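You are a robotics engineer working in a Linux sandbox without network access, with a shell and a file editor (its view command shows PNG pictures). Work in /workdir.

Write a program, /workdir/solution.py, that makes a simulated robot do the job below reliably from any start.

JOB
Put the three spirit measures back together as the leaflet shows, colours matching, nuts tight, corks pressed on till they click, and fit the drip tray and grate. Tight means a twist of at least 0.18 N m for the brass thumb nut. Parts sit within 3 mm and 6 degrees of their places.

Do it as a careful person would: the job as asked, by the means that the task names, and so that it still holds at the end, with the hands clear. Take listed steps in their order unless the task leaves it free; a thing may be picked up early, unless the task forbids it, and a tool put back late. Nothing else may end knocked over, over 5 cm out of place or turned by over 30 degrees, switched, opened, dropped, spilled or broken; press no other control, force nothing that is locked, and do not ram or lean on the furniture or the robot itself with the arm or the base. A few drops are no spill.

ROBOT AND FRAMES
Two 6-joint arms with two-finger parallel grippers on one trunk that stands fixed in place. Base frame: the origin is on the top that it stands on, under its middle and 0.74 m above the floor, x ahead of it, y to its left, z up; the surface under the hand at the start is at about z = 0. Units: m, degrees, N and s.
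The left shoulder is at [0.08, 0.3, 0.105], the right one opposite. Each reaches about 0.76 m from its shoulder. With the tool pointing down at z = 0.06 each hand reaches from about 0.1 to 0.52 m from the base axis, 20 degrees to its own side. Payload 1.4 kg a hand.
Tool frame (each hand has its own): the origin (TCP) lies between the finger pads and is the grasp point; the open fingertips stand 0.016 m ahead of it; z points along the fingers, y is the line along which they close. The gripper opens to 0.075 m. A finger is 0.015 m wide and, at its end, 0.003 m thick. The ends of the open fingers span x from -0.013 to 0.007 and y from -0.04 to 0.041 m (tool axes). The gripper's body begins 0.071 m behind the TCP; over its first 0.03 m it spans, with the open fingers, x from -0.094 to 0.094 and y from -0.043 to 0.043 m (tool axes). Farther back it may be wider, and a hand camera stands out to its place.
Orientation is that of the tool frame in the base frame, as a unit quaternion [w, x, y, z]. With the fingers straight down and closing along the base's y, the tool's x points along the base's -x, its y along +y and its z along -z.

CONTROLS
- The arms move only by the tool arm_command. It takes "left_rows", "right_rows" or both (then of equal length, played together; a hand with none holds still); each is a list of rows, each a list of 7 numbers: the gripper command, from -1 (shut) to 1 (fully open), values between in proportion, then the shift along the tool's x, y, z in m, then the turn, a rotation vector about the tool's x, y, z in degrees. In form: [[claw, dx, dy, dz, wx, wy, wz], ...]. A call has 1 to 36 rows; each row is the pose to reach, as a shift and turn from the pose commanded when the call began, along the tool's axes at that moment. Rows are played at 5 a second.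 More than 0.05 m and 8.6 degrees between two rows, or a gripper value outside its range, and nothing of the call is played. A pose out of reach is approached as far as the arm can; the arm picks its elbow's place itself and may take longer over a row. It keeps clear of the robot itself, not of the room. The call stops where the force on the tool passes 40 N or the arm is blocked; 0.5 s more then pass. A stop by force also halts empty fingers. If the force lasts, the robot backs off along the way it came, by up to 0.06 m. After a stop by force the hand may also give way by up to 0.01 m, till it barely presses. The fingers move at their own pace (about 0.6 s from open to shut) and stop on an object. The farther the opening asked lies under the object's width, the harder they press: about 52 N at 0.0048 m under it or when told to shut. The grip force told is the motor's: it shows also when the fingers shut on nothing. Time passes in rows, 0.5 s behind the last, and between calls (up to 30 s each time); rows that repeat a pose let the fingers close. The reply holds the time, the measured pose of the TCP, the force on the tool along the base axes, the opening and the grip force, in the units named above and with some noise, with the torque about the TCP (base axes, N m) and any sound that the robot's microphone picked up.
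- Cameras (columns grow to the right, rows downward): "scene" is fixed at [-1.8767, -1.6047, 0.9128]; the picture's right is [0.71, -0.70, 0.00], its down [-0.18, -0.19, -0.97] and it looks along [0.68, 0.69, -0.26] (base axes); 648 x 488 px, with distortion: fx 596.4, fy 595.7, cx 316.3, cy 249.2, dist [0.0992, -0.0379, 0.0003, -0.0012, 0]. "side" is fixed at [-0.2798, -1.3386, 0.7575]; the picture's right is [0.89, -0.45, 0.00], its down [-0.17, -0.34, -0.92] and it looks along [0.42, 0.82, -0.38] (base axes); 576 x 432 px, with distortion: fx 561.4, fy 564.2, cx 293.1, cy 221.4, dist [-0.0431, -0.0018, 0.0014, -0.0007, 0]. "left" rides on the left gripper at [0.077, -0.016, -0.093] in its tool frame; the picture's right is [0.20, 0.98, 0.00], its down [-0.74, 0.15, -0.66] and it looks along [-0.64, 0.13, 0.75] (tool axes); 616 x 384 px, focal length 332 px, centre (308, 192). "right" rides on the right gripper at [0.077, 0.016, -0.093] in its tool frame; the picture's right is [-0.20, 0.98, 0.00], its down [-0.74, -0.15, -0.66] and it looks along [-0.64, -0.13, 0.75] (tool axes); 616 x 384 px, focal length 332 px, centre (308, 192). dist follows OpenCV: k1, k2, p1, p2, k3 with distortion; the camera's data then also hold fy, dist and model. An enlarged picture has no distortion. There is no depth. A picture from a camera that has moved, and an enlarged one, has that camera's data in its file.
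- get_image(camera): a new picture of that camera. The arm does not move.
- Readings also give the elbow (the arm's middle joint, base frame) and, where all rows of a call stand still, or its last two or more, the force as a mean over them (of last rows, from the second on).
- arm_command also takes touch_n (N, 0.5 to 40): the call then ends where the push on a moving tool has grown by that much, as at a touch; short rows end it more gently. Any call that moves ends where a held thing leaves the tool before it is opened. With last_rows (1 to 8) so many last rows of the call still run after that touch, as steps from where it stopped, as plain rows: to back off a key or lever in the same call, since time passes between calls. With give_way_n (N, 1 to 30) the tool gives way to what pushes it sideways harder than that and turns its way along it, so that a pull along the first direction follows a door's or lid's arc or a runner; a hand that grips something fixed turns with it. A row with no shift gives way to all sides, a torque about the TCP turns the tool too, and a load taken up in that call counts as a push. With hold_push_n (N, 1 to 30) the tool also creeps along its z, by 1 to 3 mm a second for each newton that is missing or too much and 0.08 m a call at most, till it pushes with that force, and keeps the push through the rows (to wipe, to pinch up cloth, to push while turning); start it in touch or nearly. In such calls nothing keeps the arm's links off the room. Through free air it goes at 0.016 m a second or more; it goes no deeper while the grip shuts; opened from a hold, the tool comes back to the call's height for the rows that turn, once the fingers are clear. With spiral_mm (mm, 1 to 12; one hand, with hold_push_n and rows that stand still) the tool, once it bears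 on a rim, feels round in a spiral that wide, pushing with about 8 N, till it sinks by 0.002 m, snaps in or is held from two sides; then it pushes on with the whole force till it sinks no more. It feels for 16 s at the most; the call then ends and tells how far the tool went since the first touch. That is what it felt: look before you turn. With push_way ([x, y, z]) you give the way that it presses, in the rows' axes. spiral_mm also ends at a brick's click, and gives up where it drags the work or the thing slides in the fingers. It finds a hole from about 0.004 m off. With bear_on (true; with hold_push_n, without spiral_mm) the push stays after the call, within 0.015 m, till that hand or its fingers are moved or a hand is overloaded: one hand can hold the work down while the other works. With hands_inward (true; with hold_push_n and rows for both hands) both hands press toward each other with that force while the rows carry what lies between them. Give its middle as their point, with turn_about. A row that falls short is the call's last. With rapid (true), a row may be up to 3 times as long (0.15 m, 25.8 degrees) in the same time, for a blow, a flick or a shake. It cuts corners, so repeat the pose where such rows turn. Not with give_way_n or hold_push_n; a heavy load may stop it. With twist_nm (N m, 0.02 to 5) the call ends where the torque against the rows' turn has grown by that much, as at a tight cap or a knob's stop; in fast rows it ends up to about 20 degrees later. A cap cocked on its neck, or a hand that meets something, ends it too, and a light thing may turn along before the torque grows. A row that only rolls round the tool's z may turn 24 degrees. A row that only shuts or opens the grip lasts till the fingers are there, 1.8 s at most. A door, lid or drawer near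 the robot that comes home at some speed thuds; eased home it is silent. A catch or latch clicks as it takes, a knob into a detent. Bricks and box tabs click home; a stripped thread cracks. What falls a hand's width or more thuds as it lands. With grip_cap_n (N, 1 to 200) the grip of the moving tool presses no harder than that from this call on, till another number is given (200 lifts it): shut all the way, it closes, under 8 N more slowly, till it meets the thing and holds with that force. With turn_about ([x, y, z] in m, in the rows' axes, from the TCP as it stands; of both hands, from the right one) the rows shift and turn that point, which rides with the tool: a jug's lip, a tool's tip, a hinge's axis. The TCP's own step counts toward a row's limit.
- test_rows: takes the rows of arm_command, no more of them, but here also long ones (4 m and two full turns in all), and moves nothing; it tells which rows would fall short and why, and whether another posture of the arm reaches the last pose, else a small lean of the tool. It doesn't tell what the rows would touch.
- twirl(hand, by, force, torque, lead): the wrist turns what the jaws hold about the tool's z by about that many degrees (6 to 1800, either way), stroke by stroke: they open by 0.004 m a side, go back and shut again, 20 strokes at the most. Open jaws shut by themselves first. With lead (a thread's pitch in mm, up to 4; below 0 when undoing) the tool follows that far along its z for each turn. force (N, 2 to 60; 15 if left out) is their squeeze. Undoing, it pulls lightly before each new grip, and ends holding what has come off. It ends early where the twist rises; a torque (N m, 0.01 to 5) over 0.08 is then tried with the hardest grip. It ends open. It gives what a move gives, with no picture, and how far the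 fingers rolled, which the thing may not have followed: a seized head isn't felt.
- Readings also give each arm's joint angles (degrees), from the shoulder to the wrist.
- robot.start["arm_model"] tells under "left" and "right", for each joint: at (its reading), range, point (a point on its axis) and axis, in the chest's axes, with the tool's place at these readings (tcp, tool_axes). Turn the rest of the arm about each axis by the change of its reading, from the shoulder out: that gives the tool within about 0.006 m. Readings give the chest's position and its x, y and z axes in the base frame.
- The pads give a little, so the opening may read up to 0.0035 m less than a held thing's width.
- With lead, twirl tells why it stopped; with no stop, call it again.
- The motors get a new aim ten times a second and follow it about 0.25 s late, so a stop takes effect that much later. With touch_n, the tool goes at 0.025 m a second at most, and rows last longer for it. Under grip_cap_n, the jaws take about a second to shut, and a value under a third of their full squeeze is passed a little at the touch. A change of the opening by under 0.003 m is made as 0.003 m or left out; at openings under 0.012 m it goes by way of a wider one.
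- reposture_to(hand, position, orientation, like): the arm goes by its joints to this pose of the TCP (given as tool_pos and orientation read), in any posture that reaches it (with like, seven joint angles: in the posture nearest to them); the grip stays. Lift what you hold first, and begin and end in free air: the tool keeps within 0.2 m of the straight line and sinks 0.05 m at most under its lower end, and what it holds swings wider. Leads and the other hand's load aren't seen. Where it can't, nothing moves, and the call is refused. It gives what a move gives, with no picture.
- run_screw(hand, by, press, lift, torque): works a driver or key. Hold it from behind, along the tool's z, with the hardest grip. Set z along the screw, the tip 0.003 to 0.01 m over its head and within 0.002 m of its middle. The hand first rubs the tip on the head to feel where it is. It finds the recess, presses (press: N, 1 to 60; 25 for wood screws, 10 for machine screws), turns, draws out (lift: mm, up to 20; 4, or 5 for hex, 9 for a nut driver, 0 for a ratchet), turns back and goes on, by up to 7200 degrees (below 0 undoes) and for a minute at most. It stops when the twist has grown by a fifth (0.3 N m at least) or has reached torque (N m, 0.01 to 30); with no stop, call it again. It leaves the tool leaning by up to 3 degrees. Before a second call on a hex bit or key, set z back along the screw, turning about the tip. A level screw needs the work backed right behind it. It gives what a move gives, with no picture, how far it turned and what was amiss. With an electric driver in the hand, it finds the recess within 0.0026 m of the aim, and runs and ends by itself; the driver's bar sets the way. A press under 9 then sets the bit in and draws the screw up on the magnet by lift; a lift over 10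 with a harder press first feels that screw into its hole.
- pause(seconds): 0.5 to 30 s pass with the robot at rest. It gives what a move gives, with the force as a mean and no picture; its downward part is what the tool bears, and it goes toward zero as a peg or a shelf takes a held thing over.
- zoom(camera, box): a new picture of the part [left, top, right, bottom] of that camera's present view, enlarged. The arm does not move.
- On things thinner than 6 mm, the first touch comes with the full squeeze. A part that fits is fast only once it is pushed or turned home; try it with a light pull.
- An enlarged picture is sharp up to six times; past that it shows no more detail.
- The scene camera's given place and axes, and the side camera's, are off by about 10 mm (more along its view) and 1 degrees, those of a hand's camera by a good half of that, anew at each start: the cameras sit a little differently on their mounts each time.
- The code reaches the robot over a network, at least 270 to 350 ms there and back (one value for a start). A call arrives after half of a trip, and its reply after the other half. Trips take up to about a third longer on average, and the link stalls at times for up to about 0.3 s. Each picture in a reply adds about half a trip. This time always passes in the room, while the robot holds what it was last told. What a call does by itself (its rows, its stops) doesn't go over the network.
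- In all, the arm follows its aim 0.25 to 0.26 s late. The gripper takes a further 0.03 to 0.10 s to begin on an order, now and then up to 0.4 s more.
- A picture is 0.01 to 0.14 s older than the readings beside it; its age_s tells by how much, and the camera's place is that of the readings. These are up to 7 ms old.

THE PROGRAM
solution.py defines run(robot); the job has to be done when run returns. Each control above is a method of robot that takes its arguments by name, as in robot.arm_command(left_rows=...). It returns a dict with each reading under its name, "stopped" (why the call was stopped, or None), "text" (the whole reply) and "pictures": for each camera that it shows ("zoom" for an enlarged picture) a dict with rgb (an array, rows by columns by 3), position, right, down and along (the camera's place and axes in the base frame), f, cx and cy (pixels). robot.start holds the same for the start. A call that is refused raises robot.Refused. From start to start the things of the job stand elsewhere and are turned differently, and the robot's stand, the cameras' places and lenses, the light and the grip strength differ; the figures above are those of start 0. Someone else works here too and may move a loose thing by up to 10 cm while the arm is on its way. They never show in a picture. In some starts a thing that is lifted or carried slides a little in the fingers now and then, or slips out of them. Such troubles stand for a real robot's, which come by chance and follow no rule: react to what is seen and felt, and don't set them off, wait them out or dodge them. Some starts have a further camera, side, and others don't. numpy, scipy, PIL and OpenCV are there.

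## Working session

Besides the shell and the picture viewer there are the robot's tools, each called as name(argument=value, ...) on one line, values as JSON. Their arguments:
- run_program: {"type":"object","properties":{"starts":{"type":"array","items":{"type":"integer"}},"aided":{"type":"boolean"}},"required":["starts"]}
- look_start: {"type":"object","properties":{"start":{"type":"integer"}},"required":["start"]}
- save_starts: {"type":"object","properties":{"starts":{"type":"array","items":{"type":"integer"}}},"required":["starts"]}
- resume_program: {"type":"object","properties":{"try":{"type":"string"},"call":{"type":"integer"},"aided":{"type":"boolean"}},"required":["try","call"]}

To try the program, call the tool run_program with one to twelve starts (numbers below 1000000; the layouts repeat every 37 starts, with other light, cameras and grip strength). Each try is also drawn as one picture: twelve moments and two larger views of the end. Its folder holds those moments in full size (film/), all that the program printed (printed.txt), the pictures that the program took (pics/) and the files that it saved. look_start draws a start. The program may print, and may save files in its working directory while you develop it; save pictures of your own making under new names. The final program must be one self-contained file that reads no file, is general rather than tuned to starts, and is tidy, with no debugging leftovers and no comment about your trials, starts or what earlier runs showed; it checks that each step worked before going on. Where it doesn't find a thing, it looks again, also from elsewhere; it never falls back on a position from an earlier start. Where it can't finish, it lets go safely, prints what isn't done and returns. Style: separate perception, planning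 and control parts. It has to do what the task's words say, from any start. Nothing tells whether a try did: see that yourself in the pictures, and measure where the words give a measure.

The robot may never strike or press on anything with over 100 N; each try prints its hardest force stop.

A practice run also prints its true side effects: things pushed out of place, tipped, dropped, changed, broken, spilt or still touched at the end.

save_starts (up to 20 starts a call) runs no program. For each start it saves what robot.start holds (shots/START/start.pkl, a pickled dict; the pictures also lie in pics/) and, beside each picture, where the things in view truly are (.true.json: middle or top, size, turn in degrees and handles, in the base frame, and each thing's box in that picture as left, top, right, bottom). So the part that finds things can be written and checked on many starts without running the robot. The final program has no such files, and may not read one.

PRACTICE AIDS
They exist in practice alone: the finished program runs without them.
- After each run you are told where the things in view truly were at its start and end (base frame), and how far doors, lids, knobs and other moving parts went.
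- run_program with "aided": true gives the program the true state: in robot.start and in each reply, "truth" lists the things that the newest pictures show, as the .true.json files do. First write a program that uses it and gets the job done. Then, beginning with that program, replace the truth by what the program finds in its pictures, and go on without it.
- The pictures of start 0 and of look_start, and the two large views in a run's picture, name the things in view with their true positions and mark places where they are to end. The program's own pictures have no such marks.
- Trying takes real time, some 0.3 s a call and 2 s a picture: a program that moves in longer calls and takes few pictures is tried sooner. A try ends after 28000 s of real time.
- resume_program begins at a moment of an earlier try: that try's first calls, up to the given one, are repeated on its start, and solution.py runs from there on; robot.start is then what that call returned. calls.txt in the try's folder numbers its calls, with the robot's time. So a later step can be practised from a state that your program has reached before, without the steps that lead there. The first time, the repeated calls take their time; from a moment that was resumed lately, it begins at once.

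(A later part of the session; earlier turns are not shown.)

```bash
cd /workdir; ls; wc -l src/*; cat build.sh
```

```text
__pycache__
build.sh
devlib.py
fake.py
lst.py
mont.py
pics
runs
shots
solution.py
src
start0
tmp
   220 src/arm.py
    91 src/calib.py
   146 src/coll.py
    76 src/dev0.py
    80 src/dev1.py
    59 src/dev2.py
    20 src/e1.py
    33 src/e2.py
    23 src/e3.py
    13 src/e4.py
    17 src/e5.py
    66 src/e6.py
    61 src/e7.py
    67 src/e8.py
    15 src/e9.py
   366 src/find.py
   165 src/geom.py
    11 src/head.py
    38 src/kin.py
    63 src/log.py
   293 src/look.py
   282 src/plan.py
   143 src/scene.py
   214 src/things.py
   300 src/track.py
   447 src/work.py
  3309 total
#!/bin/sh
# usage: build.sh [RESUME python tuple] [STOP_AFTER python string] [extra python line]   (dev build with logging)
cd /workdir/src; for f in head geom track things calib find scene coll plan arm look work log; do cat $f.py; done > ../solution.py
echo "RESUME=${1:-None};STOP_AFTER=${2:-None}" >> ../solution.py
echo "$3" >> ../solution.py
cd ..; python3 -c "import solution"; date
```

```bash
cd /workdir; cat src/head.py src/geom.py src/things.py
```

```text
"""Puts the bank of three spirit measures together with two arms and their hand cameras."""
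import copy
import itertools

import cv2
import numpy as np
from scipy import ndimage
from scipy.spatial.transform import Rotation

HANDS = ('left', 'right')
UP = np.array([0.0, 0.0, 1.0])


# ---------------------------------------------------------------- geometry

def unit(v):
    v = np.asarray(v, float)
    return v / (np.linalg.norm(v, axis=-1, keepdims=True) + 1e-12)


def wrap(angle):
    return (angle + np.pi) % (2 * np.pi) - np.pi


def about(axis, angle):
    """The rotation matrices about axis 0, 1 or 2 for an angle or an array of angles."""
    angle = np.asarray(angle, float)
    i, j = (axis + 1) % 3, (axis + 2) % 3
    R = np.zeros(angle.shape + (3, 3))
    R[..., axis, axis] = 1
    R[..., i, i] = R[..., j, j] = np.cos(angle)
    R[..., j, i] = np.sin(angle)
    R[..., i, j] = -np.sin(angle)
    return R


def turn_of(R):
    return Rotation.from_matrix(R).as_rotvec()


def turn_by(vector):
    return Rotation.from_rotvec(vector).as_matrix()


def turn_between(a, b):
    """The smallest rotation that takes direction a to direction b."""
    axis = np.cross(a, b)
    return turn_by(unit(axis) * np.arctan2(np.linalg.norm(axis), np.dot(a, b)))


def heading_of(v):
    return np.arctan2(v[1], v[0])


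def corners_of(low, high):
    return np.array(list(itertools.product(*zip(low, high))))


class Pose:
    """A rigid transform, or an array of them: p is the origin, the columns of R are the axes."""

    def __init__(self, p=(0, 0, 0), R=None):
        self.p = np.array(p, float)
        self.R = np.eye(3) if R is None else np.array(R, float)

    @staticmethod
    def stack(poses):
        return Pose([pose.p for pose in poses], [pose.R for pose in poses])

    def __len__(self):
        return len(self.p)

    def __getitem__(self, index):
        return Pose(self.p[index], self.R[index])

    def __matmul__(self, other):
        if isinstance(other, Pose):
            return Pose(self.p + (self.R @ other.p[..., None])[..., 0], self.R @ other.R)
        return np.asarray(other, float) @ self.R.T + self.p

    def inv(self):
        return Pose(-self.R.T @ self.p, self.R.T)

    def shifted(self, d):
        return Pose(self.p + d, self.R)

    def raised(self, height):
        return self.shifted(height * UP)

    def nudged(self, x, pivot):
        """Shifted by x[:3] and turned by the rotation vector x[3:] about the pivot."""
        turn = turn_by(x[3:])
        return Pose(pivot + turn @ (self.p - pivot) + x[:3], turn @ self.R)

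    def offset_from(self, other, pivot):
        """The x for which other.nudged(x, pivot) is this pose."""
        turn = self.R @ other.R.T
        return np.r_[self.p - pivot - turn @ (other.p - pivot), turn_of(turn)]

    def toward(self, other, share):
        return self.nudged(share * other.offset_from(self, self.p), self.p)


# ---------------------------------------------------------------- kinematics
# Joints: base yaw, shoulder, elbow, wrist pitch, wrist swing, roll (radians, the same senses for both arms).

ARM_BASE = {'left': np.array([0.06, 0.3, 0.105]), 'right': np.array([0.06, -0.3, 0.105])}
SHOULDER, UPPER_ARM, FOREARM = np.array([0.02, 0, 0]), np.array([0, 0, 0.264]), np.array([0.245, 0, 0.06])
WRIST, HAND = np.array([0.074, 0, 0]), np.array([0.044, 0, 0.1663])
TOOL_AT_ZERO = np.array([[0, 0, 1.0], [0, 1, 0], [-1, 0, 0]])
JOINT_LOW = np.radians([-148, -88, -88, -88, -88, -118])
JOINT_HIGH = np.radians([148, 118, 80, 88, 88, 118])


def arm_frames(hand, q):
    """For joint angles (..., 6): the places of shoulder, elbow, wrist, swing joint and TCP, and the link axes."""
    q = np.asarray(q, float)
    base = about(2, q[..., 0])
    upper, fore, wrist = (base @ about(1, q[..., 1:n].sum(-1)) for n in (2, 3, 4))
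    tool = wrist @ about(2, q[..., 4]) @ about(0, q[..., 5]) @ TOOL_AT_ZERO
    steps = [ARM_BASE[hand] + base @ SHOULDER, upper @ UPPER_ARM, fore @ FOREARM, wrist @ WRIST, tool @ HAND]
    return np.cumsum(steps, axis=0), (base, upper, fore, wrist, tool)


def forward(hand, q):
    places, axes = arm_frames(hand, q)
    return Pose(places[-1], axes[-1])


def jacobian(hand, q):
    """How the TCP shifts and the tool turns for a small turn of each joint."""
    places, (base, _, _, wrist, tool) = arm_frames(hand, q)
    axes = np.array([UP, base[:, 1], base[:, 1], base[:, 1], wrist[:, 2], tool[:, 2]])
    on_axis = np.array([ARM_BASE[hand], *places[:4], places[3]])
    return np.vstack([np.cross(axes, places[-1] - on_axis).T, axes.T])


def inverse(hand, p, R):
    """Joint angles for tool places (..., 3) and orientations (..., 3, 3); NaN where the arm is too short."""
    w = p - R @ HAND - ARM_BASE[hand]
    yaw = np.arctan2(w[..., 1], w[..., 0])
    rest = about(2, -yaw) @ R @ TOOL_AT_ZERO.T
    swing = np.arcsin(np.clip(rest[..., 1, 0], -1, 1))
    pitch = np.arctan2(-rest[..., 2, 0], rest[..., 0, 0])
    rest = about(2, -swing) @ about(1, -pitch) @ rest
    out = np.hypot(w[..., 0], w[..., 1]) - SHOULDER[0] - WRIST[0] * np.cos(pitch)
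    up = w[..., 2] + WRIST[0] * np.sin(pitch)
    span, upper = np.hypot(out, up), UPPER_ARM[2]
    cosine = (upper ** 2 + span ** 2 - FOREARM @ FOREARM) / (2 * upper * span)
    shoulder = np.arctan2(out, up) - np.arccos(np.where(np.abs(cosine) < 1, cosine, np.nan))
    fore = np.arctan2(FOREARM[2], FOREARM[0]) - np.arctan2(up - upper * np.cos(shoulder), out - upper * np.sin(shoulder))
    roll = np.arctan2(rest[..., 2, 1], rest[..., 1, 1])
    return np.stack([yaw, shoulder, fore - shoulder, pitch - fore, swing, roll], axis=-1)


def joint_room(q):
    """Degrees to the nearest joint limit; far below zero where there is no solution."""
    return np.degrees(np.nan_to_num(np.minimum(q - JOINT_LOW, JOINT_HIGH - q).min(-1), nan=-9))


def tool_axes(heading, lean):
    """Fingers down and closing level, the camera facing 'heading', the fingertips leaning that way by 'lean'."""
    return about(2, heading) @ about(1, np.pi / 2 - np.asarray(lean)) @ TOOL_AT_ZERO


def side_of(hand):
    return 1 if hand == 'right' else -1


def other_than(hand):
    return HANDS[hand == 'left']


def mirrored(hand, degrees):
    """Joint angles for either hand from those of the right one."""
    return np.radians(degrees) * ((-1, 1, 1, 1, -1, -1) if hand == 'left' else 1)


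# ---------------------------------------------------------------- the things of the job
# Station frame: the origin is on the table under the green rod, x points to the back, y to the red rod.

COLOURS = ('red', 'green', 'yellow')
ROD_Y = {'red': 0.085, 'green': 0.0, 'yellow': -0.085}
ROD_TOP = {'red': 0.1893, 'green': 0.2033, 'yellow': 0.2233}
PIN_LENGTH, THREAD_LENGTH = 0.0245, 0.01
PLATE_LOW, PLATE_HIGH = (-0.102, -0.1342, 0.0), (0.039, 0.1342, 0.0056)
BEAM_LOW, BEAM_HIGH = (-0.0276, -0.1243, 0.0534), (0.0276, 0.1243, 0.078)
SEAT_RADIUS, SEAT_TOP = 0.01524, 0.0944
RIB_TOP, TRAY_X = 0.0097, -0.0698
CORNERS = ((1, 1), (1, -1), (-1, -1), (-1, 1))


def rod_shape(colour):
    top = ROD_TOP[colour]
    thread = top - PIN_LENGTH - THREAD_LENGTH
    shape = Shape()
    shape.cylinder(SEAT_RADIUS, BEAM_HIGH[2], 0.0911, rims=(0.5, 1))
    shape.circle(0.0134, SEAT_TOP)
    shape.posts.append((0, 0, 0.0134, 0.0911, SEAT_TOP))
    shape.cylinder(0.00397, SEAT_TOP, thread, rims=(0, 0), step=0.0025)
    shape.cylinder(0.00394, thread, top - PIN_LENGTH, rims=(0, 0), weight=0.5)
    shape.cylinder(0.0028, top - 0.023, top - 0.0013, rims=(0, 0.5), step=0.0015)
    shape.circle(0.002, top)
    return shape


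def base_shape():
    """The station with nothing on it."""
    shape = Shape()
    shape.box(PLATE_LOW, PLATE_HIGH, weight=0)
    (front, right, _), (back, left, top) = PLATE_LOW, PLATE_HIGH
    for x in (front, back):
        shape.line((x, right + 0.008, top), (x, left - 0.008, top), step=0.006)
    shape.box(BEAM_LOW, BEAM_HIGH, rounding=0.0016, step=0.004)
    for side in (1, -1):
        shape.line((front + 0.008, side * left, top), (back - 0.008, side * left, top), step=0.004)
        shape.box((-0.02, side * 0.11 - 0.008, 0), (0.02, side * 0.11 + 0.008, BEAM_LOW[2]), weight=0)
        for x, y, half in ((TRAY_X, 0.113, (0.014, 0.0017)), (-0.1003, 0.075, (0.0017, 0.014)),
                           (-0.0393, 0.075, (0.0017, 0.014))):
            middle = np.array([x, side * y])
            shape.box((*middle - half, top), (*middle + half, RIB_TOP), step=0.0042)
    for colour, y in ROD_Y.items():
        shape.include(rod_shape(colour), np.array([0, y, 0]))
        shape.outline([(-0.0282, y + 0.019 + i * 0.0082, 0.0654 + j * 0.00745) for i, j in CORNERS])
        shape.line((-0.028, y, 0.0613), (-0.046, y, 0.0613), 0.0039)
        shape.box((-0.052, y - 0.003, 0.0466), (-0.027, y + 0.003, 0.0646), weight=0)
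    return shape


# Fingers, in the tool frame, with y counted outward from the pad.
FINGER_EDGES = np.array([
    [[3.3, 0, 16], [-7.4, 0, 16.1]], [[-7.4, 0, 16.1], [-23.7, 0, -2.1]], [[3.3, 0, 16], [3.6, 2.2, 16.5]],
    [[3.6, 3.1, 15.6], [3.8, 7.7, -11.3]], [[3.8, 7.7, -11.3], [2.3, 13.1, -22.6]]]) / 1000
FINGER_HULLS = [np.array(corners) / 1000 for corners in (
    [[3.5, 0, 16.5], [-7.5, 0, 16.5], [3.6, 3.2, 16.5], [-7.5, 3.2, 16.5],
     [3.8, 0, -11], [3.8, 7.8, -11], [-32, 0, -11], [-32, 7.8, -11]],
    [[3.8, 0, -11], [3.8, 7.8, -11], [-32, 0, -11], [-32, 7.8, -11],
     [3.8, 2, -70], [3.8, 25, -70], [0, 27, -48], [-85, 2, -70], [-85, 25, -70]])]
PALM_HULL = corners_of((-0.094, -0.045, -0.1), (0.007, 0.045, -0.068))
FINGER_TIP = np.array([[0.0033, 0, 0.016], [-0.0074, 0, 0.016]])
PADS = np.array([-0.003, 0.0, 0.009])       # where the fingers hold a part
FULL_OPENING = 0.075


def fingers_shape(gap):
    shape = Shape()
    for side in (1, -1):
        for a, b in (FINGER_EDGES + (0, gap / 2, 0)) * (1, side, 1):
            shape.line(a, b, step=0.0015)
    return shape


def nominal_mount(hand):
    """The hand camera's pose in the tool frame, as built."""
    side = side_of(hand)
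    right, along = unit([-0.2022 * side, 0.9793, 0]), unit([-0.6428, -0.1327 * side, 0.7545])
    return Pose((0.0775, 0.016 * side, -0.0935), np.c_[right, np.cross(along, right), along])


class Kind:
    """A sort of part. Its frame stands in the middle of its foot, z up as it sits when fitted.

    grasps are tool poses in that frame, symmetries the poses in which the part looks the same, and rests the
    ways it can lie on the table. It is held by a place 'width' wide, with 'squeeze' newtons."""

    def __init__(self, name, colour, shape, half_size, height, width, squeeze, grasps, symmetries, rests):
        self.name, self.colour, self.shape, self.half_size, self.height = name, colour, shape, np.array(half_size), height
        self.width, self.squeeze, self.rests = width, squeeze, rests
        self.grasps, self.symmetries = Pose.stack(grasps), Pose.stack(symmetries)
        self.round = half_size[0] == half_size[1]
        self.reversible = len(rests) == 2
        self.turned_over = Pose((0, 0, height), about(1, np.pi))
        self.middle = np.array([0, 0, height / 2])
        around = np.radians(np.arange(0, 360, 30 if self.round else 90) + 45)
        rim = np.c_[np.cos(around), np.sin(around)] * half_size * (1.04 if self.round else 2 ** 0.5)
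        self.hull = np.array([(x, y, z) for x, y in rim for z in (0, height)])
        cells = [max(1, round(size / 0.016)) for size in (2 * half_size[0], 2 * half_size[1], height)]
        grid = itertools.product(*[(np.arange(n) + 0.5) / n - 0.5 for n in cells])
        self.cells = np.array([c for c in grid if not self.round or np.hypot(*c[:2]) < 0.4]) * (*2 * self.half_size, height)
        self.cells += self.middle
        self.cell_radius = min(0.011, 0.7 * height)

    def width_in(self, grasp):
        """How wide the part is between the fingers, for a tool pose in its frame or an array of them."""
        return np.where(np.abs(grasp.R[..., 2, 1]) > 0.7, self.height, self.width)


def grasp_at(point, heading, lean, floor, depth=0.009):
    """The tool with the given point between its pads, raised where its tips would reach below 'floor'."""
    tool = Pose(point, tool_axes(heading, lean)) @ Pose((0.003, 0, -depth))
    return tool.raised(max(0.0, floor - (tool @ FINGER_TIP)[:, 2].min()))


def round_kind(name, colour, profile, rings, squeeze, hold, floor, depth=0.009, reversible=True, more_grasps=()):
    radius, height = np.max(profile, axis=0)
    grasps = [grasp_at((0, 0, hold), 0, lean, floor, depth) for lean in LEANS] + list(more_grasps)
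    turned_over = Pose((0, 0, height), about(1, np.pi))
    spins = [Pose(R=about(2, spin)) for spin in np.radians(np.arange(0, 360, 10))]
    rests = [Pose(), Pose((-height / 2, 0, radius), about(1, np.pi / 2))] + [turned_over] * (not reversible)
    return Kind(name, colour, Shape().turned(profile, rings), (radius, radius), height, 2 * radius, squeeze, grasps,
                spins, rests)


def drum_kind(name, colour, radius, height, chamfer, hole, squeeze, floor):
    low, high = chamfer, height - chamfer
    rings = [(radius, low, 1), (radius, high, 1), (radius - chamfer, height, 0.4), (radius - chamfer, 0, 0.4),
             (hole, height, 1), (hole, 0, 1)]
    profile = [(radius - chamfer, 0), (radius, low), (radius, high), (radius - chamfer, height)]
    return round_kind(name, colour, profile, rings, squeeze, height / 2, floor)


def tube_kind(colour, height):
    radius = 0.01955
    rings = [(radius, z, weight) for edge, weight in ((0, 0.3), (BAND[0], 1), (BAND[1], 1)) for z in (edge, height - edge)]
    return round_kind(colour + ' tube', colour, [(radius, 0), (radius, height)], rings, 20, height - 0.028, 0.01, depth=0.005)


def head_kind(colour):
    profile = [(0.015, 0), (0.015, 0.002), (0.0152, 0.004), (0.0152, 0.0075), (0.02145, 0.0075), (0.02145, 0.0194), (0.0209, 0.02)]
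    rings = [(0.02145, 0.0075, 1), (0.02145, 0.0194, 1), (0.0209, 0.02, 0.4), (0.00555, 0.02, 1), (0.0145, 0, 0.3)]
    return round_kind(colour + ' head', colour, profile, rings, 30, 0.0135, 0.005, reversible=False)


def cork_kind():
    profile = [(0.0112, 0), (0.01155, 0.0174), (0.0089, 0.0298)]
    rings = [(0.0112, 0, 1), (0.01155, 0.0174, 0.5), (0.0089, 0.0298, 1), (0.0042, 0, 1), (0.0028, 0.0298, 1)]
    by_ends = [Pose((0, 0, 0.0149), about(0, turn)) @ Pose((0.003, 0, -0.009)) for turn in (np.pi / 2, -np.pi / 2)]
    return round_kind('cork', 'tan', profile, rings, 200, 0.011, 0.002, reversible=False, more_grasps=by_ends)


def long_kind(name, shape, half_size, height, holds, floor):
    """Each hold is a point near one end and the heading of the thin wall that is pinched there; the other end has its like."""
    grasps = [grasp_at(np.multiply(point, (1, end, 1)), heading + turn, lean, floor) for point, heading in holds
              for end in (1, -1) for turn in (0, np.pi) for lean in np.radians(np.arange(-60, 61, 7.5))]
    return Kind(name, None, shape, half_size, height, 0.003, 200, grasps, [Pose(), Pose(R=about(2, np.pi))], [Pose()])


def tray_kind():
    (x, y), top, bead, wall, floor = (0.02715, 0.11), 0.0172, 0.001, 0.0029, 0.0037
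    shape = Shape()
    shape.box((-x, -y, 0), (x, y, floor), bead, weight=0)
    for side in (1, -1):
        shape.box((side * (x - bead) - bead, -y, 0), (side * (x - bead) + bead, y, top), bead, weight=0)
        shape.box((-x, side * (y - bead) - bead, 0), (x, side * (y - bead) + bead, top), bead, weight=0)
        for inset, z, radius, weight in ((bead, top - bead, bead, 1), (bead, bead, bead, 1), (wall, floor, 0, 0.5)):
            shape.line((side * (x - inset), -0.104, z), (side * (x - inset), 0.104, z), radius, 0.004, weight)
            shape.line((-0.021, side * (y - inset), z), (0.021, side * (y - inset), z), radius, 0.002, 1.5 * weight)
    holds = [((-0.026, 0.075, 0.013), np.pi / 2), ((-0.026, 0.093, 0.013), np.pi / 2), ((0, 0.1087, 0.013), 0)]
    return long_kind('tray', shape, (x, y), top, holds, 0.0065)


def grate_kind():
    shape, half, end, top = Shape(), 0.0027, 0.1055, 0.0128
    for x in np.arange(-2, 3) * 0.01028:
        shape.box((x - half, -end, GRATE_LEGS), (x + half, end, top), weight=0)
        for side in (1, -1):
            shape.line((x + side * half, -0.103, top), (x + side * half, 0.103, top), step=0.006)
            shape.line((x - 0.0018, side * end, top), (x + 0.0018, side * end, top), weight=2)
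    for y in (0.0426, -0.0426):
        shape.box((-0.0014, y - 0.0109, top), (0.0014, y + 0.0109, 0.026), step=0.0021, weight=1.5)
    for y in np.add.outer((-0.1006, 0, 0.1006), (-0.0019, 0.0019)).ravel():
        shape.line((-0.021, y, GRATE_LEGS), (0.021, y, GRATE_LEGS), step=0.002)
    return long_kind('grate', shape, (0.0233, end), 0.026, [((0, 0.0426, 0.021), np.pi / 2)], 0.0158)


SPIGOT, TRAY_FLOOR, GRATE_LEGS = 0.007, 0.003, 0.01
NUT_REST, CORK_GAP = 0.008, 0.0053      # a loose nut over its head; a pressed cork over its nut
PITCH = 0.00125
BAND = (0.0112, 0.0158)         # of a tube, from either end
LEANS = np.radians(np.arange(-175, 181, 5))
RING = drum_kind('ring', 'orange', 0.02205, 0.008, 0.0005, 0.0157, 8, 0.001)
FLOAT = drum_kind('float', 'blue', 0.0105, 0.0171, 0.0006, 0.00585, 25, 0.003)
NUT = drum_kind('nut', 'yellow', 0.0133, 0.012, 0.0004, 0.0053, 25, 0.0025)
TUBES = {colour: tube_kind(colour, height) for colour, height in zip(COLOURS, (0.055, 0.069, 0.089))}
HEADS = {colour: head_kind(colour) for colour in COLOURS}
CORK, TRAY, GRATE = cork_kind(), tray_kind(), grate_kind()
NEEDED = {**dict.fromkeys((RING, FLOAT, NUT, CORK), 3), **dict.fromkeys((*TUBES.values(), *HEADS.values(), TRAY, GRATE), 1)}

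# The leaflet's steps. A place is the colour of a rod, or the front of the station.
STEPS = [(kinds[colour] if isinstance(kinds, dict) else kinds, colour)
         for kinds in (RING, FLOAT, TUBES, HEADS, NUT, CORK) for colour in COLOURS] + [(TRAY, 'front'), (GRATE, 'front')]


def goal_of(kind, place):
    """Where a part belongs, in the station's frame."""
    if not kind.round:
        return Pose((TRAY_X, 0, PLATE_HIGH[2] + TRAY_FLOOR * (kind is GRATE)))
    stack = [RING, TUBES[place], HEADS[place], NUT, CORK]
    feet = np.cumsum([BEAM_HIGH[2], RING.height, stack[1].height - SPIGOT, stack[2].height, NUT.height + CORK_GAP])
    return Pose((0, ROD_Y[place], SEAT_TOP if kind is FLOAT else feet[stack.index(kind)]))
```

```bash
cd /workdir; cat src/work.py
```

```text
# ---------------------------------------------------------------- control: the job

ATTEMPTS = 10
NUT_SQUEEZE, TWIST_STOP, TIGHT = 50, 0.25, 0.32         # N, N m, N m
CORK_FORCES, CLICKS = np.arange(4, 33, 2), ('snap', 'click')


class Fitter(Scout):
    """Fits the parts in the leaflet's order."""

    def __init__(self, robot):
        super().__init__(robot)
        self.done, self.troubled, self.origins = [], False, []      # origins: where the held part lay before
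        self.tried = {hand: [] for hand in HANDS}       # the grips of the present step

    # -- picking up and laying down

    def grip(self, part, move):
        """Goes to the part, looks at it once more and closes the fingers on it."""
        scene, arm, kind = self.scene, self.use(move.hand), part.kind
        width = float(kind.width_in(move.grasp))
        self.tried[arm.hand].append(part.pose @ move.grasp)
        arm.go(arm.posture_for(backed(part.pose @ move.grasp, STAND_OFF)), self.obstacles(), width + FINGER_ROOM)
        picture = arm.picture(part.middle, span_for(kind) + 0.01)
        seen = (fit_part(picture, kind, part.pose, 0.018) if kind.round
                else seek_long([picture], kind, part.pose, LONG_RESTING if part in scene.loose else LONG_LEFT / 2, 0.018))
        note('take', kind.name, arm.hand, (seen.middle - part.middle) * 1000, round(seen.trust, 2))
        if seen.trust > 0.45:
            part.pose = seen.at_rest().pose
        elif part in scene.loose:
            raise Trouble(f'the {kind.name} is no longer there')
        tool = part.pose @ move.grasp
        arm.slide(backed(tool, 0.03))
        arm.settle(backed(tool, 0.03), 0.002)
        arm.slide(tool.raised(0.004))
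        arm.settle(tool.raised(0.004), 0.001, 3)
        arm.slide(tool, 0.02)
        if arm.pose.p[2] > tool.p[2] + 0.009:
            raise Trouble(f'the fingers do not get down round the {kind.name}')
        arm.relax()
        arm.set_opening(0, grip_cap_n=kind.squeeze)
        note('gripped', arm.gap, arm.reply[arm.hand + '_grip_force'], arm.pose.offset_from(tool, tool.p)[:3] * 1000)
        if not max(0.0008, width - 0.006) < arm.gap < width + 0.004:
            raise Trouble(f'the fingers did not close on the {kind.name}')
        off_middle = (arm.pose.inv() @ tool.p)[1]
        arm.held = arm.taken = Part(kind, Pose((0, -off_middle, 0)) @ arm.pose.inv() @ part.pose)

    def let_go(self, **exceptions):
        arm = self.arm
        arm.relax()
        arm.set_opening(max(arm.gap, arm.held.kind.width_in(arm.held.pose.inv())) + RELEASE_ROOM, grip_cap_n=200)
        arm.held = None
        self.retreat(**exceptions)

    def lay_down(self, poses):
        """Lays the held part on the table in one of the poses."""
        arm = self.use(self.arm.hand)
        obstacles = self.obstacles()
        tool = plan_laying(arm.hand, arm.held, poses, obstacles)
        if tool is None:
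            tool = plan_laying(arm.hand, arm.taken, self.origins + poses, obstacles)
        if tool is None:
            raise Trouble(f'there is no place to lay the {arm.held.kind.name}')
        arm.go(arm.posture_for(tool.raised(LIFT)), obstacles)
        arm.slide(tool.raised(0.012))
        arm.slide(tool.raised(-0.008), 0.02, touch_n=6)
        part = arm.carried.at_rest()
        note('laid', (arm.pose.p - tool.p) * 1000)
        self.scene.loose.append(part)
        self.let_go(without=part)

    def fetch(self, kind, place):
        """Takes such a part from the table in a way that lets it be fitted, if need be by laying it down between."""
        scene, awkward = self.scene, []
        for _ in range(6):
            part = self.find(kind, awkward)
            move = plan_move(scene, part, place, self.tried)
            if move is None:
                awkward.append(part)
                if not scene.missing([kind]) and len(awkward) == len(scene.candidates(kind)):
                    break
                continue
            note('move', kind.name, move.hand, 'cost', round(move.cost, 2), 'lean', np.degrees(lean_of(move.grasp)).round(), move.relay and move.relay.p)
            self.grip(part, move)
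            scene.loose.remove(part)
            self.origins = [part.pose.raised(-(part.pose @ kind.hull)[:, 2].min())] * (not scene.on_station(part.middle))
            self.arm.slide(self.arm.pose.raised(LIFT), 0.1)
            self.see_held()
            if move.relay is None:
                return
            self.lay_down([move.relay])
        raise Trouble(f'neither hand can get a useful grip on the {kind.name}')

    def retake(self, part, place):
        """Takes hold of a part that has not gone down into its place."""
        level = Part(part.kind, Pose(R=turn_between(part.pose.R[:, 2], UP) @ part.pose.R))
        level.pose = level.pose.shifted(part.middle - level.middle)
        move = plan_move(self.scene, level, place, self.tried)
        if move is None:
            raise Trouble(f'neither hand can get at the {part.kind.name}')
        note('retake', part.kind.name, move.hand, round(move.cost, 2), np.degrees(lean_of(move.grasp)).round())
        self.grip(level, move)
        self.scene.fitted.remove((part.kind, place))
        self.arm.slide(self.arm.pose.raised(0.01))
        self.see_held()

    # -- putting a held part in its place

    def bring(self, place):
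        """Carries the held part to where its way in begins, and measures it against the station."""
        arm, kind, station = self.arm, self.arm.held.kind, self.scene.station
        grasp, start = Pose.stack([arm.held.pose.inv()]), way_in(arm.hand, kind, place, station)[0]
        cost = fitting_strain(arm.hand, kind, place, grasp, station, self.obstacles(bare=place))[:, 0]
        note('bring', round(cost.min(), 1))
        if not np.isfinite(cost.min()):
            raise Trouble(f'the {kind.name} sits too badly in the fingers')
        arm.go(arm.posture_for(tools_for(kind, start, grasp)[cost.argmin(), 0]), self.obstacles())
        if kind in TUBES.values():
            self.see_held()
        else:
            self.sight(place, (ROD_TOP[place] - goal_of(kind, place).p[2]) if kind.round else 0)
        if kind is RING or not kind.round:
            self.reach(self.tool_for(way_in(arm.hand, kind, place, self.scene.station)[1]), place)
        if not kind.round:
            self.sight(place, 0)
            before, under = (self.tool_for(pose) for pose in way_in(arm.hand, kind, place, self.scene.station)[1:3])
            arm.settle(before, 0.0015)
            self.reach(under, place)
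            note('under', arm.pose.offset_from(under, under.p)[:3] * 1000)

    def reach(self, tool, place):
        """Slides the held part on at its place, unless it sits so askew that the arm would strike something."""
        arm = self.arm
        if self.obstacles(bare=place).clearance(arm.hand, arm.posture_for(tool), hand_balls(arm.hand, arm.gap))[0] < -0.004:
            raise Trouble(f'the {arm.held.kind.name} sits too badly in the fingers')
        arm.slide(tool)

    def tool_for(self, goal):
        """The tool's pose that brings the held part to the goal, with the least turn its symmetries allow."""
        now, held = self.arm.carried.pose, self.arm.held
        if held.kind.round:
            R = turn_between(now.R[:, 2], goal.R[:, 2]) @ now.R
        else:
            R = max((goal @ held.kind.symmetries).R, key=lambda R: np.trace(R.T @ now.R))
        return Pose(goal.p, R) @ held.pose.inv()

    def aim(self, place, height):
        """The tool's pose with the held part that high over its place."""
        return self.tool_for(self.scene.goal(self.arm.held.kind, place).raised(height))

    def height(self, place):
        return self.arm.carried.pose.p[2] - goal_of(self.arm.held.kind, place).p[2]

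    def lowest_hold(self, place):
        """How far over its place the held part is when the hand can follow it no farther down the rod."""
        arm, kind = self.arm, self.arm.held.kind
        heights = np.arange(0, ROD_TOP[place] - goal_of(kind, place).p[2], 0.002)
        tools = Pose.stack([self.aim(place, height) for height in heights])
        gaps = self.obstacles(bare=place).clearance(arm.hand, inverse(arm.hand, tools.p, tools.R),
                                                    hand_balls(arm.hand, kind.width + RELEASE_ROOM))
        return heights[np.flatnonzero(np.r_[True, gaps[:-5] < 0.008])[-1]]

    def stir(self, tool, radius):
        """Moves the held part round in a spiral, out and in again, while it bears on something."""
        shares = np.linspace(0, 1, 30)[1:]
        self.arm.trace([tool.shifted(about(2, 6 * np.pi * share)[:, 0] * radius * np.sin(np.pi * share)) for share in shares])

    def nestle(self, place):
        """Works a long part in between its guides, and tells whether it seems to be down.

        Its front edge goes down first, to and fro until both ends have dropped in, and forward against the guides."""
        arm, kind = self.arm, self.arm.held.kind
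        tool = plan_nestling(self.scene, kind, place, self.aim(place, 0))
        across, along = (0.006, 0.01) if kind is TRAY else (0.0045, 0.008)
        arm.slide(tool(across, 0, 0.006, 1), 0.03)
        arm.slide(tool(across, 0, -0.007, 1), 0.02)
        up = arm.pose.p[2] - tool(across, 0, 0, 1).p[2] - 0.004
        note('  landed', round((up + 0.004) * 1000, 1), arm.force)
        way = np.array([(across, aside, up, 1) for aside in (0, along, 0, -along, 0)]
                       + [(-across, 0, up, 1), (-across, 0, up, 0), (0, 0, up, 0)])
        arm.trace([tool(*step) for a, b in zip(way, way[1:]) for step in np.linspace(a, b, 5)[1:]])
        note('  nestled', arm.pose.offset_from(tool(0, 0, 0, 0), arm.pose.p)[:3] * 1000, arm.force)
        self.sight(place, 0)
        miss = self.scene.offset(arm.carried, place) @ kind.middle - kind.middle
        note('  seated', miss * 1000, np.array(self.scene.misfit(arm.carried, place)) * (1000, 1000, 57.3))
        if miss[2] > 0.0035 or np.linalg.norm(miss[:2]) > 0.008:
            return False
        arm.settle(self.aim(place, self.height(place)), 0.001, 2)
        return True

    def descend(self, place, end, radius=0.003):
        """Lowers the held part to that height over its place, stirring it where it catches. Tells whether it got there."""
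        while True:
            height = max(end, self.height(place) - 0.015)
            tool = self.aim(place, height - 0.003)
            self.arm.slide(tool, 0.025)
            note('  down', round(height * 1000, 1), 'at', round(self.height(place) * 1000, 1), self.arm.pose.offset_from(tool, tool.p)[:2] * 1000, self.arm.force)
            if self.height(place) > height + 0.0035:
                self.stir(tool, radius)
                note('  stirred', round(self.height(place) * 1000, 1), self.arm.pose.offset_from(tool, tool.p)[:2] * 1000, self.arm.force)
            if self.height(place) > height + 0.004 or height == end:
                return self.height(place) <= height + 0.004

    def enter(self, place, rim, end):
        """Takes the held part past the rim that it meets at that height over its place, and on down to 'end'.

        If it keeps catching, the other hand watches."""
        arm, kind = self.arm, self.arm.held.kind
        for attempt, radius in enumerate((0.003, 0.003, 0.003, 0.004, 0.005)):
            arm.slide(self.aim(place, rim + 0.006))
            if attempt > 1:
                self.watch(arm.carried.middle, 35 if kind.round else 60)
            self.sight(place, rim)
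            tool = self.aim(place, rim + 0.003)
            self.reach(tool, place)
            arm.settle(tool)
            note('enter', round(rim * 1000, 1), arm.pose.offset_from(tool, tool.p)[:3] * 1000, np.degrees(arm.pose.offset_from(tool, tool.p)[3:]))
            if not kind.round and end == 0:
                if self.nestle(place):
                    return
            elif self.descend(place, max(end, self.lowest_hold(place)) if kind is FLOAT else end, radius):
                if end > 0.002 or kind is CORK:
                    return
                self.sight(place, 0)
                note('seated', np.array(self.scene.misfit(arm.carried, place)) * (1000, 1000, 57.3), self.scene.offset(arm.carried, place).p * 1000)
                if self.scene.misfit(arm.carried, place)[1] < end + 0.003:
                    return
        raise Trouble(f'the {kind.name} does not go down into its place')

    def put_on(self, place):
        """Lowers the held part into its place, past those rims that still lie below it."""
        rims = rims_of(self.arm.held.kind, place)
        for arm in self.arms.values():
            arm.heard = ''
        if self.height(place) > rims[0][0] + 0.07 and not self.descend(place, rims[0][0] + 0.06):
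            raise Trouble(f'the {self.arm.held.kind.name} does not go over the rod')
        for rim, end in rims:
            if self.height(place) > rim - 0.005 or rim == rims[-1][0]:
                self.enter(place, rim, end)

    def fit(self, kind, place):
        """One go at fitting a part, or at checking one that has been left at its place. Tells whether it sits right."""
        scene = self.scene
        if (kind, place) not in scene.fitted:
            self.fetch(kind, place)
            self.bring(place)
        else:
            part = self.examine(kind, place)
            if part is None:
                scene.fitted.remove((kind, place))
                self.look_for_fallen(Part(kind, scene.goal(kind, place)))
                return False
            if scene.sits_right(part, place):
                return True
            self.retake(part, place)
        self.put_on(place)
        scene.fitted.append((kind, place))
        self.let_go(bare=place)
        return False

    # -- nuts and corks

    def turn_nut(self, tools, stride):
        """One stroke with the nut in the fingers. Tells whether the twist rose to what counts as tight."""
        arm, at = self.arm, 0
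        while at < len(tools) - 1:
            if not arm.trace(tools[at + stride::stride] + tools[-1:], twist_nm=TWIST_STOP):
                break
            at = max(at, int(np.argmax([np.trace(tool.R.T @ arm.pose.R) for tool in tools])))
            for at in range(at + 1, min(at + 7, len(tools))):
                arm.trace([tools[at]])
                note('  twist', at, arm.twist, arm.gap)
                if arm.twist > TIGHT:
                    return True
        return arm.twist > TIGHT

    def tighten(self, place):
        """Screws the nut down stroke by stroke, slowly toward the end, and lets go once it is tight."""
        hand, stroke = plan_stroke(self.scene, place)
        if len(stroke) < 8:
            raise Trouble(f'neither hand can turn the nut on the {place} rod')
        arm, gap, middle, opening = self.use(hand), NUT_REST / 2, len(stroke) // 2, NUT.width + RELEASE_ROOM
        view = clear_view_in(self.scene, place, hand, stroke)
        note('strokes', hand, len(stroke) * 2.5, np.degrees(lean_of(stroke[0])).round(), view, middle)

        def tools(spare=0.0):
            return list((self.scene.goal(NUT, place) @ stroke).raised(max(gap - 0.001, 0.004) + spare))

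        def swing(start, end):
            if start != end:
                arm.trace([tools(0.0015)[i] for i in (*range(start, end, 3 if end > start else -3), end, end)])
            return end

        arm.go(arm.posture_for(backed(tools(0.003)[view], 0.04)), self.obstacles(), opening)
        gap, at = self.nut_gap(place, gap), view
        arm.slide(tools(0.0015)[view])
        for count in range(int(3 * 2 * np.pi * NUT_REST / PITCH / STROKE_STEP / len(stroke))):
            if count % 4 == 1 or gap < 0.002:
                at = swing(at, view)
                gap = self.nut_gap(place, gap)
            slow = gap < 0.0012
            first, last = (max(0, middle - 17), min(len(stroke) - 1, middle + 17)) if slow else (0, len(stroke) - 1)
            swing(at, first)
            arm.settle(tools()[first], 0.002, 2)
            arm.set_opening(0, grip_cap_n=NUT_SQUEEZE)
            tight = self.turn_nut(tools()[first:last + 1], 1 if slow else 3)
            note('turned', count, 'gap', round(gap * 1000, 1), 'twist', arm.twist, arm.gap, arm.force)
            arm.set_opening(opening)
            at = int(np.argmax([np.trace(tool.R.T @ arm.pose.R) for tool in tools()]))
            gap = max(0.0, gap - (at - first) * STROKE_STEP / (2 * np.pi) * PITCH)
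            if tight:
                at = swing(at, view)
                gap = self.nut_gap(place, gap)
                if gap < 0.001:
                    self.retreat(bare=place)
                    return
        raise Trouble(f'the nut on the {place} rod does not come tight')

    def press(self, place):
        """Presses the cork down with the shut fingertips, harder and harder, until it has clicked."""
        scene = self.scene
        hand, tool = plan_press(scene, place)
        if hand is None:
            raise Trouble(f'neither hand can press the cork on the {place} rod')
        arm = self.use(hand)

        def over(height):
            return (scene.goal(CORK, place) @ tool).raised(CORK.height + height)

        arm.go(arm.posture_for(over(0.025)), self.obstacles(), 0.004)
        scene.locate_station([arm.picture()], scene.goal(CORK, place).p)
        arm.slide(over(0.008))
        arm.settle(over(0.008))
        arm.slide(over(-0.002), 0.02)
        for force in CORK_FORCES:
            clicked = any(sound in arm.heard for sound in CLICKS)
            posture = arm.posture_for(over(max(arm.pose.p[2] - over(0).p[2], -0.006) - 0.001))
            arm.follow([posture + yielding(hand, posture, force)], 0.5)
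            note('  push', force, round((arm.pose.p[2] - over(0).p[2]) * 1000, 1), arm.pose.offset_from(over(0), over(0).p)[:2] * 1000, arm.force, arm.heard)
            if clicked and force >= 16 or arm.pose.p[2] < over(-0.014).p[2]:
                break
        arm.follow([posture], 0.5)
        arm.slide(over(0.025))

    # -- when things go wrong

    def look_for_fallen(self, part):
        self.scene.fallen.add(part.kind)
        self.scene.dismissed = []
        self.look_at(part.middle * (1, 1, 0))

    def is_at(self, part, place):
        """Whether a part is round its rod, or over the plate and under the spouts."""
        aside, over, _ = self.scene.misfit(part, place)
        if part.kind.round:
            return aside < 0.016 and part.pose.p[2] < ROD_TOP[place] + 0.002
        return aside < 0.03 and over < 0.03

    def recover(self, place):
        """Makes the hand that was at work empty and free again."""
        scene, arm = self.scene, self.arm
        if arm.held is None:
            if arm.opening == 0:
                arm.set_opening(arm.gap + RELEASE_ROOM, grip_cap_n=200)
            self.retreat()
            return
        part, kind = arm.carried, arm.held.kind
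        if self.is_at(part, place):
            if (kind, place) not in scene.fitted:
                scene.fitted.append((kind, place))
            self.let_go(bare=place)
        elif arm.gap < max(0.0008, kind.width_in(arm.held.pose.inv()) - 0.007) or 'left the tool' in arm.reply['text']:
            arm.held = None
            self.look_for_fallen(part)
        else:
            self.lay_down(free_poses(scene, kind, self.obstacles(), kind.rests if kind is CORK else kind.rests[:1]))

    def persist(self, attempt, place):
        """Repeats an attempt until it tells of success."""
        reason = 'it did not succeed'
        for _ in range(ATTEMPTS):
            try:
                if self.troubled:
                    self.recover(place)
                    self.troubled = False
                if attempt():
                    return
            except Trouble as trouble:
                note('TROUBLE', trouble)
                reason, self.troubled = trouble, True
        raise Trouble(reason)

    # -- the whole job

    def advance(self, kind, place):
        """Does what comes next for a part, and tells whether it is finished."""
        if not self.fit(kind, place):
            return False
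        if kind is NUT:
            self.tighten(place)
        if kind is CORK and not any(sound in arm.heard for arm in self.arms.values() for sound in CLICKS):
            self.press(place)
            return False
        return True

    def work(self):
        if self.scene.room is None:
            self.survey()
            for kind in TUBES.values():
                if self.scene.missing([kind]):
                    self.persist(lambda: self.find(kind), kind.colour)
            keep(self, 'survey')
        for kind, place in STEPS[len(self.done):]:
            self.persist(lambda: self.advance(kind, place), place)
            self.done.append((kind, place))
            self.tried = {hand: [] for hand in HANDS}
            keep(self, f'{kind.name} {place}')

    def set_down(self):
        """Lowers the held part until it meets something, and lets go of it there."""
        arm = self.arm
        for _ in range(8):
            if arm.slide(arm.pose.raised(-0.04), 0.025, touch_n=6):
                break
        self.let_go()

    def finish(self):
        """Leaves the hands empty and clear of the work, as far as that can be done."""
        place = STEPS[min(len(self.done), len(STEPS) - 1)][1]
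        for action in (lambda: (self.arm.held or self.troubled) and self.recover(place), lambda: self.arm.held and self.set_down(),
                       lambda: self.park(self.other), lambda: self.park(self.arm)):
            try:
                action()
            except Trouble as trouble:
                print(f'While clearing the hands: {trouble}.')


def run(robot):
    fitter = Fitter(robot)
    try:
        fitter.work()
    except Trouble as trouble:
        left = ', '.join(f'{kind.name} ({place})' for kind, place in STEPS[len(fitter.done):])
        print(f'Stopped, because {trouble}. Not done: {left}.')
    fitter.finish()
```

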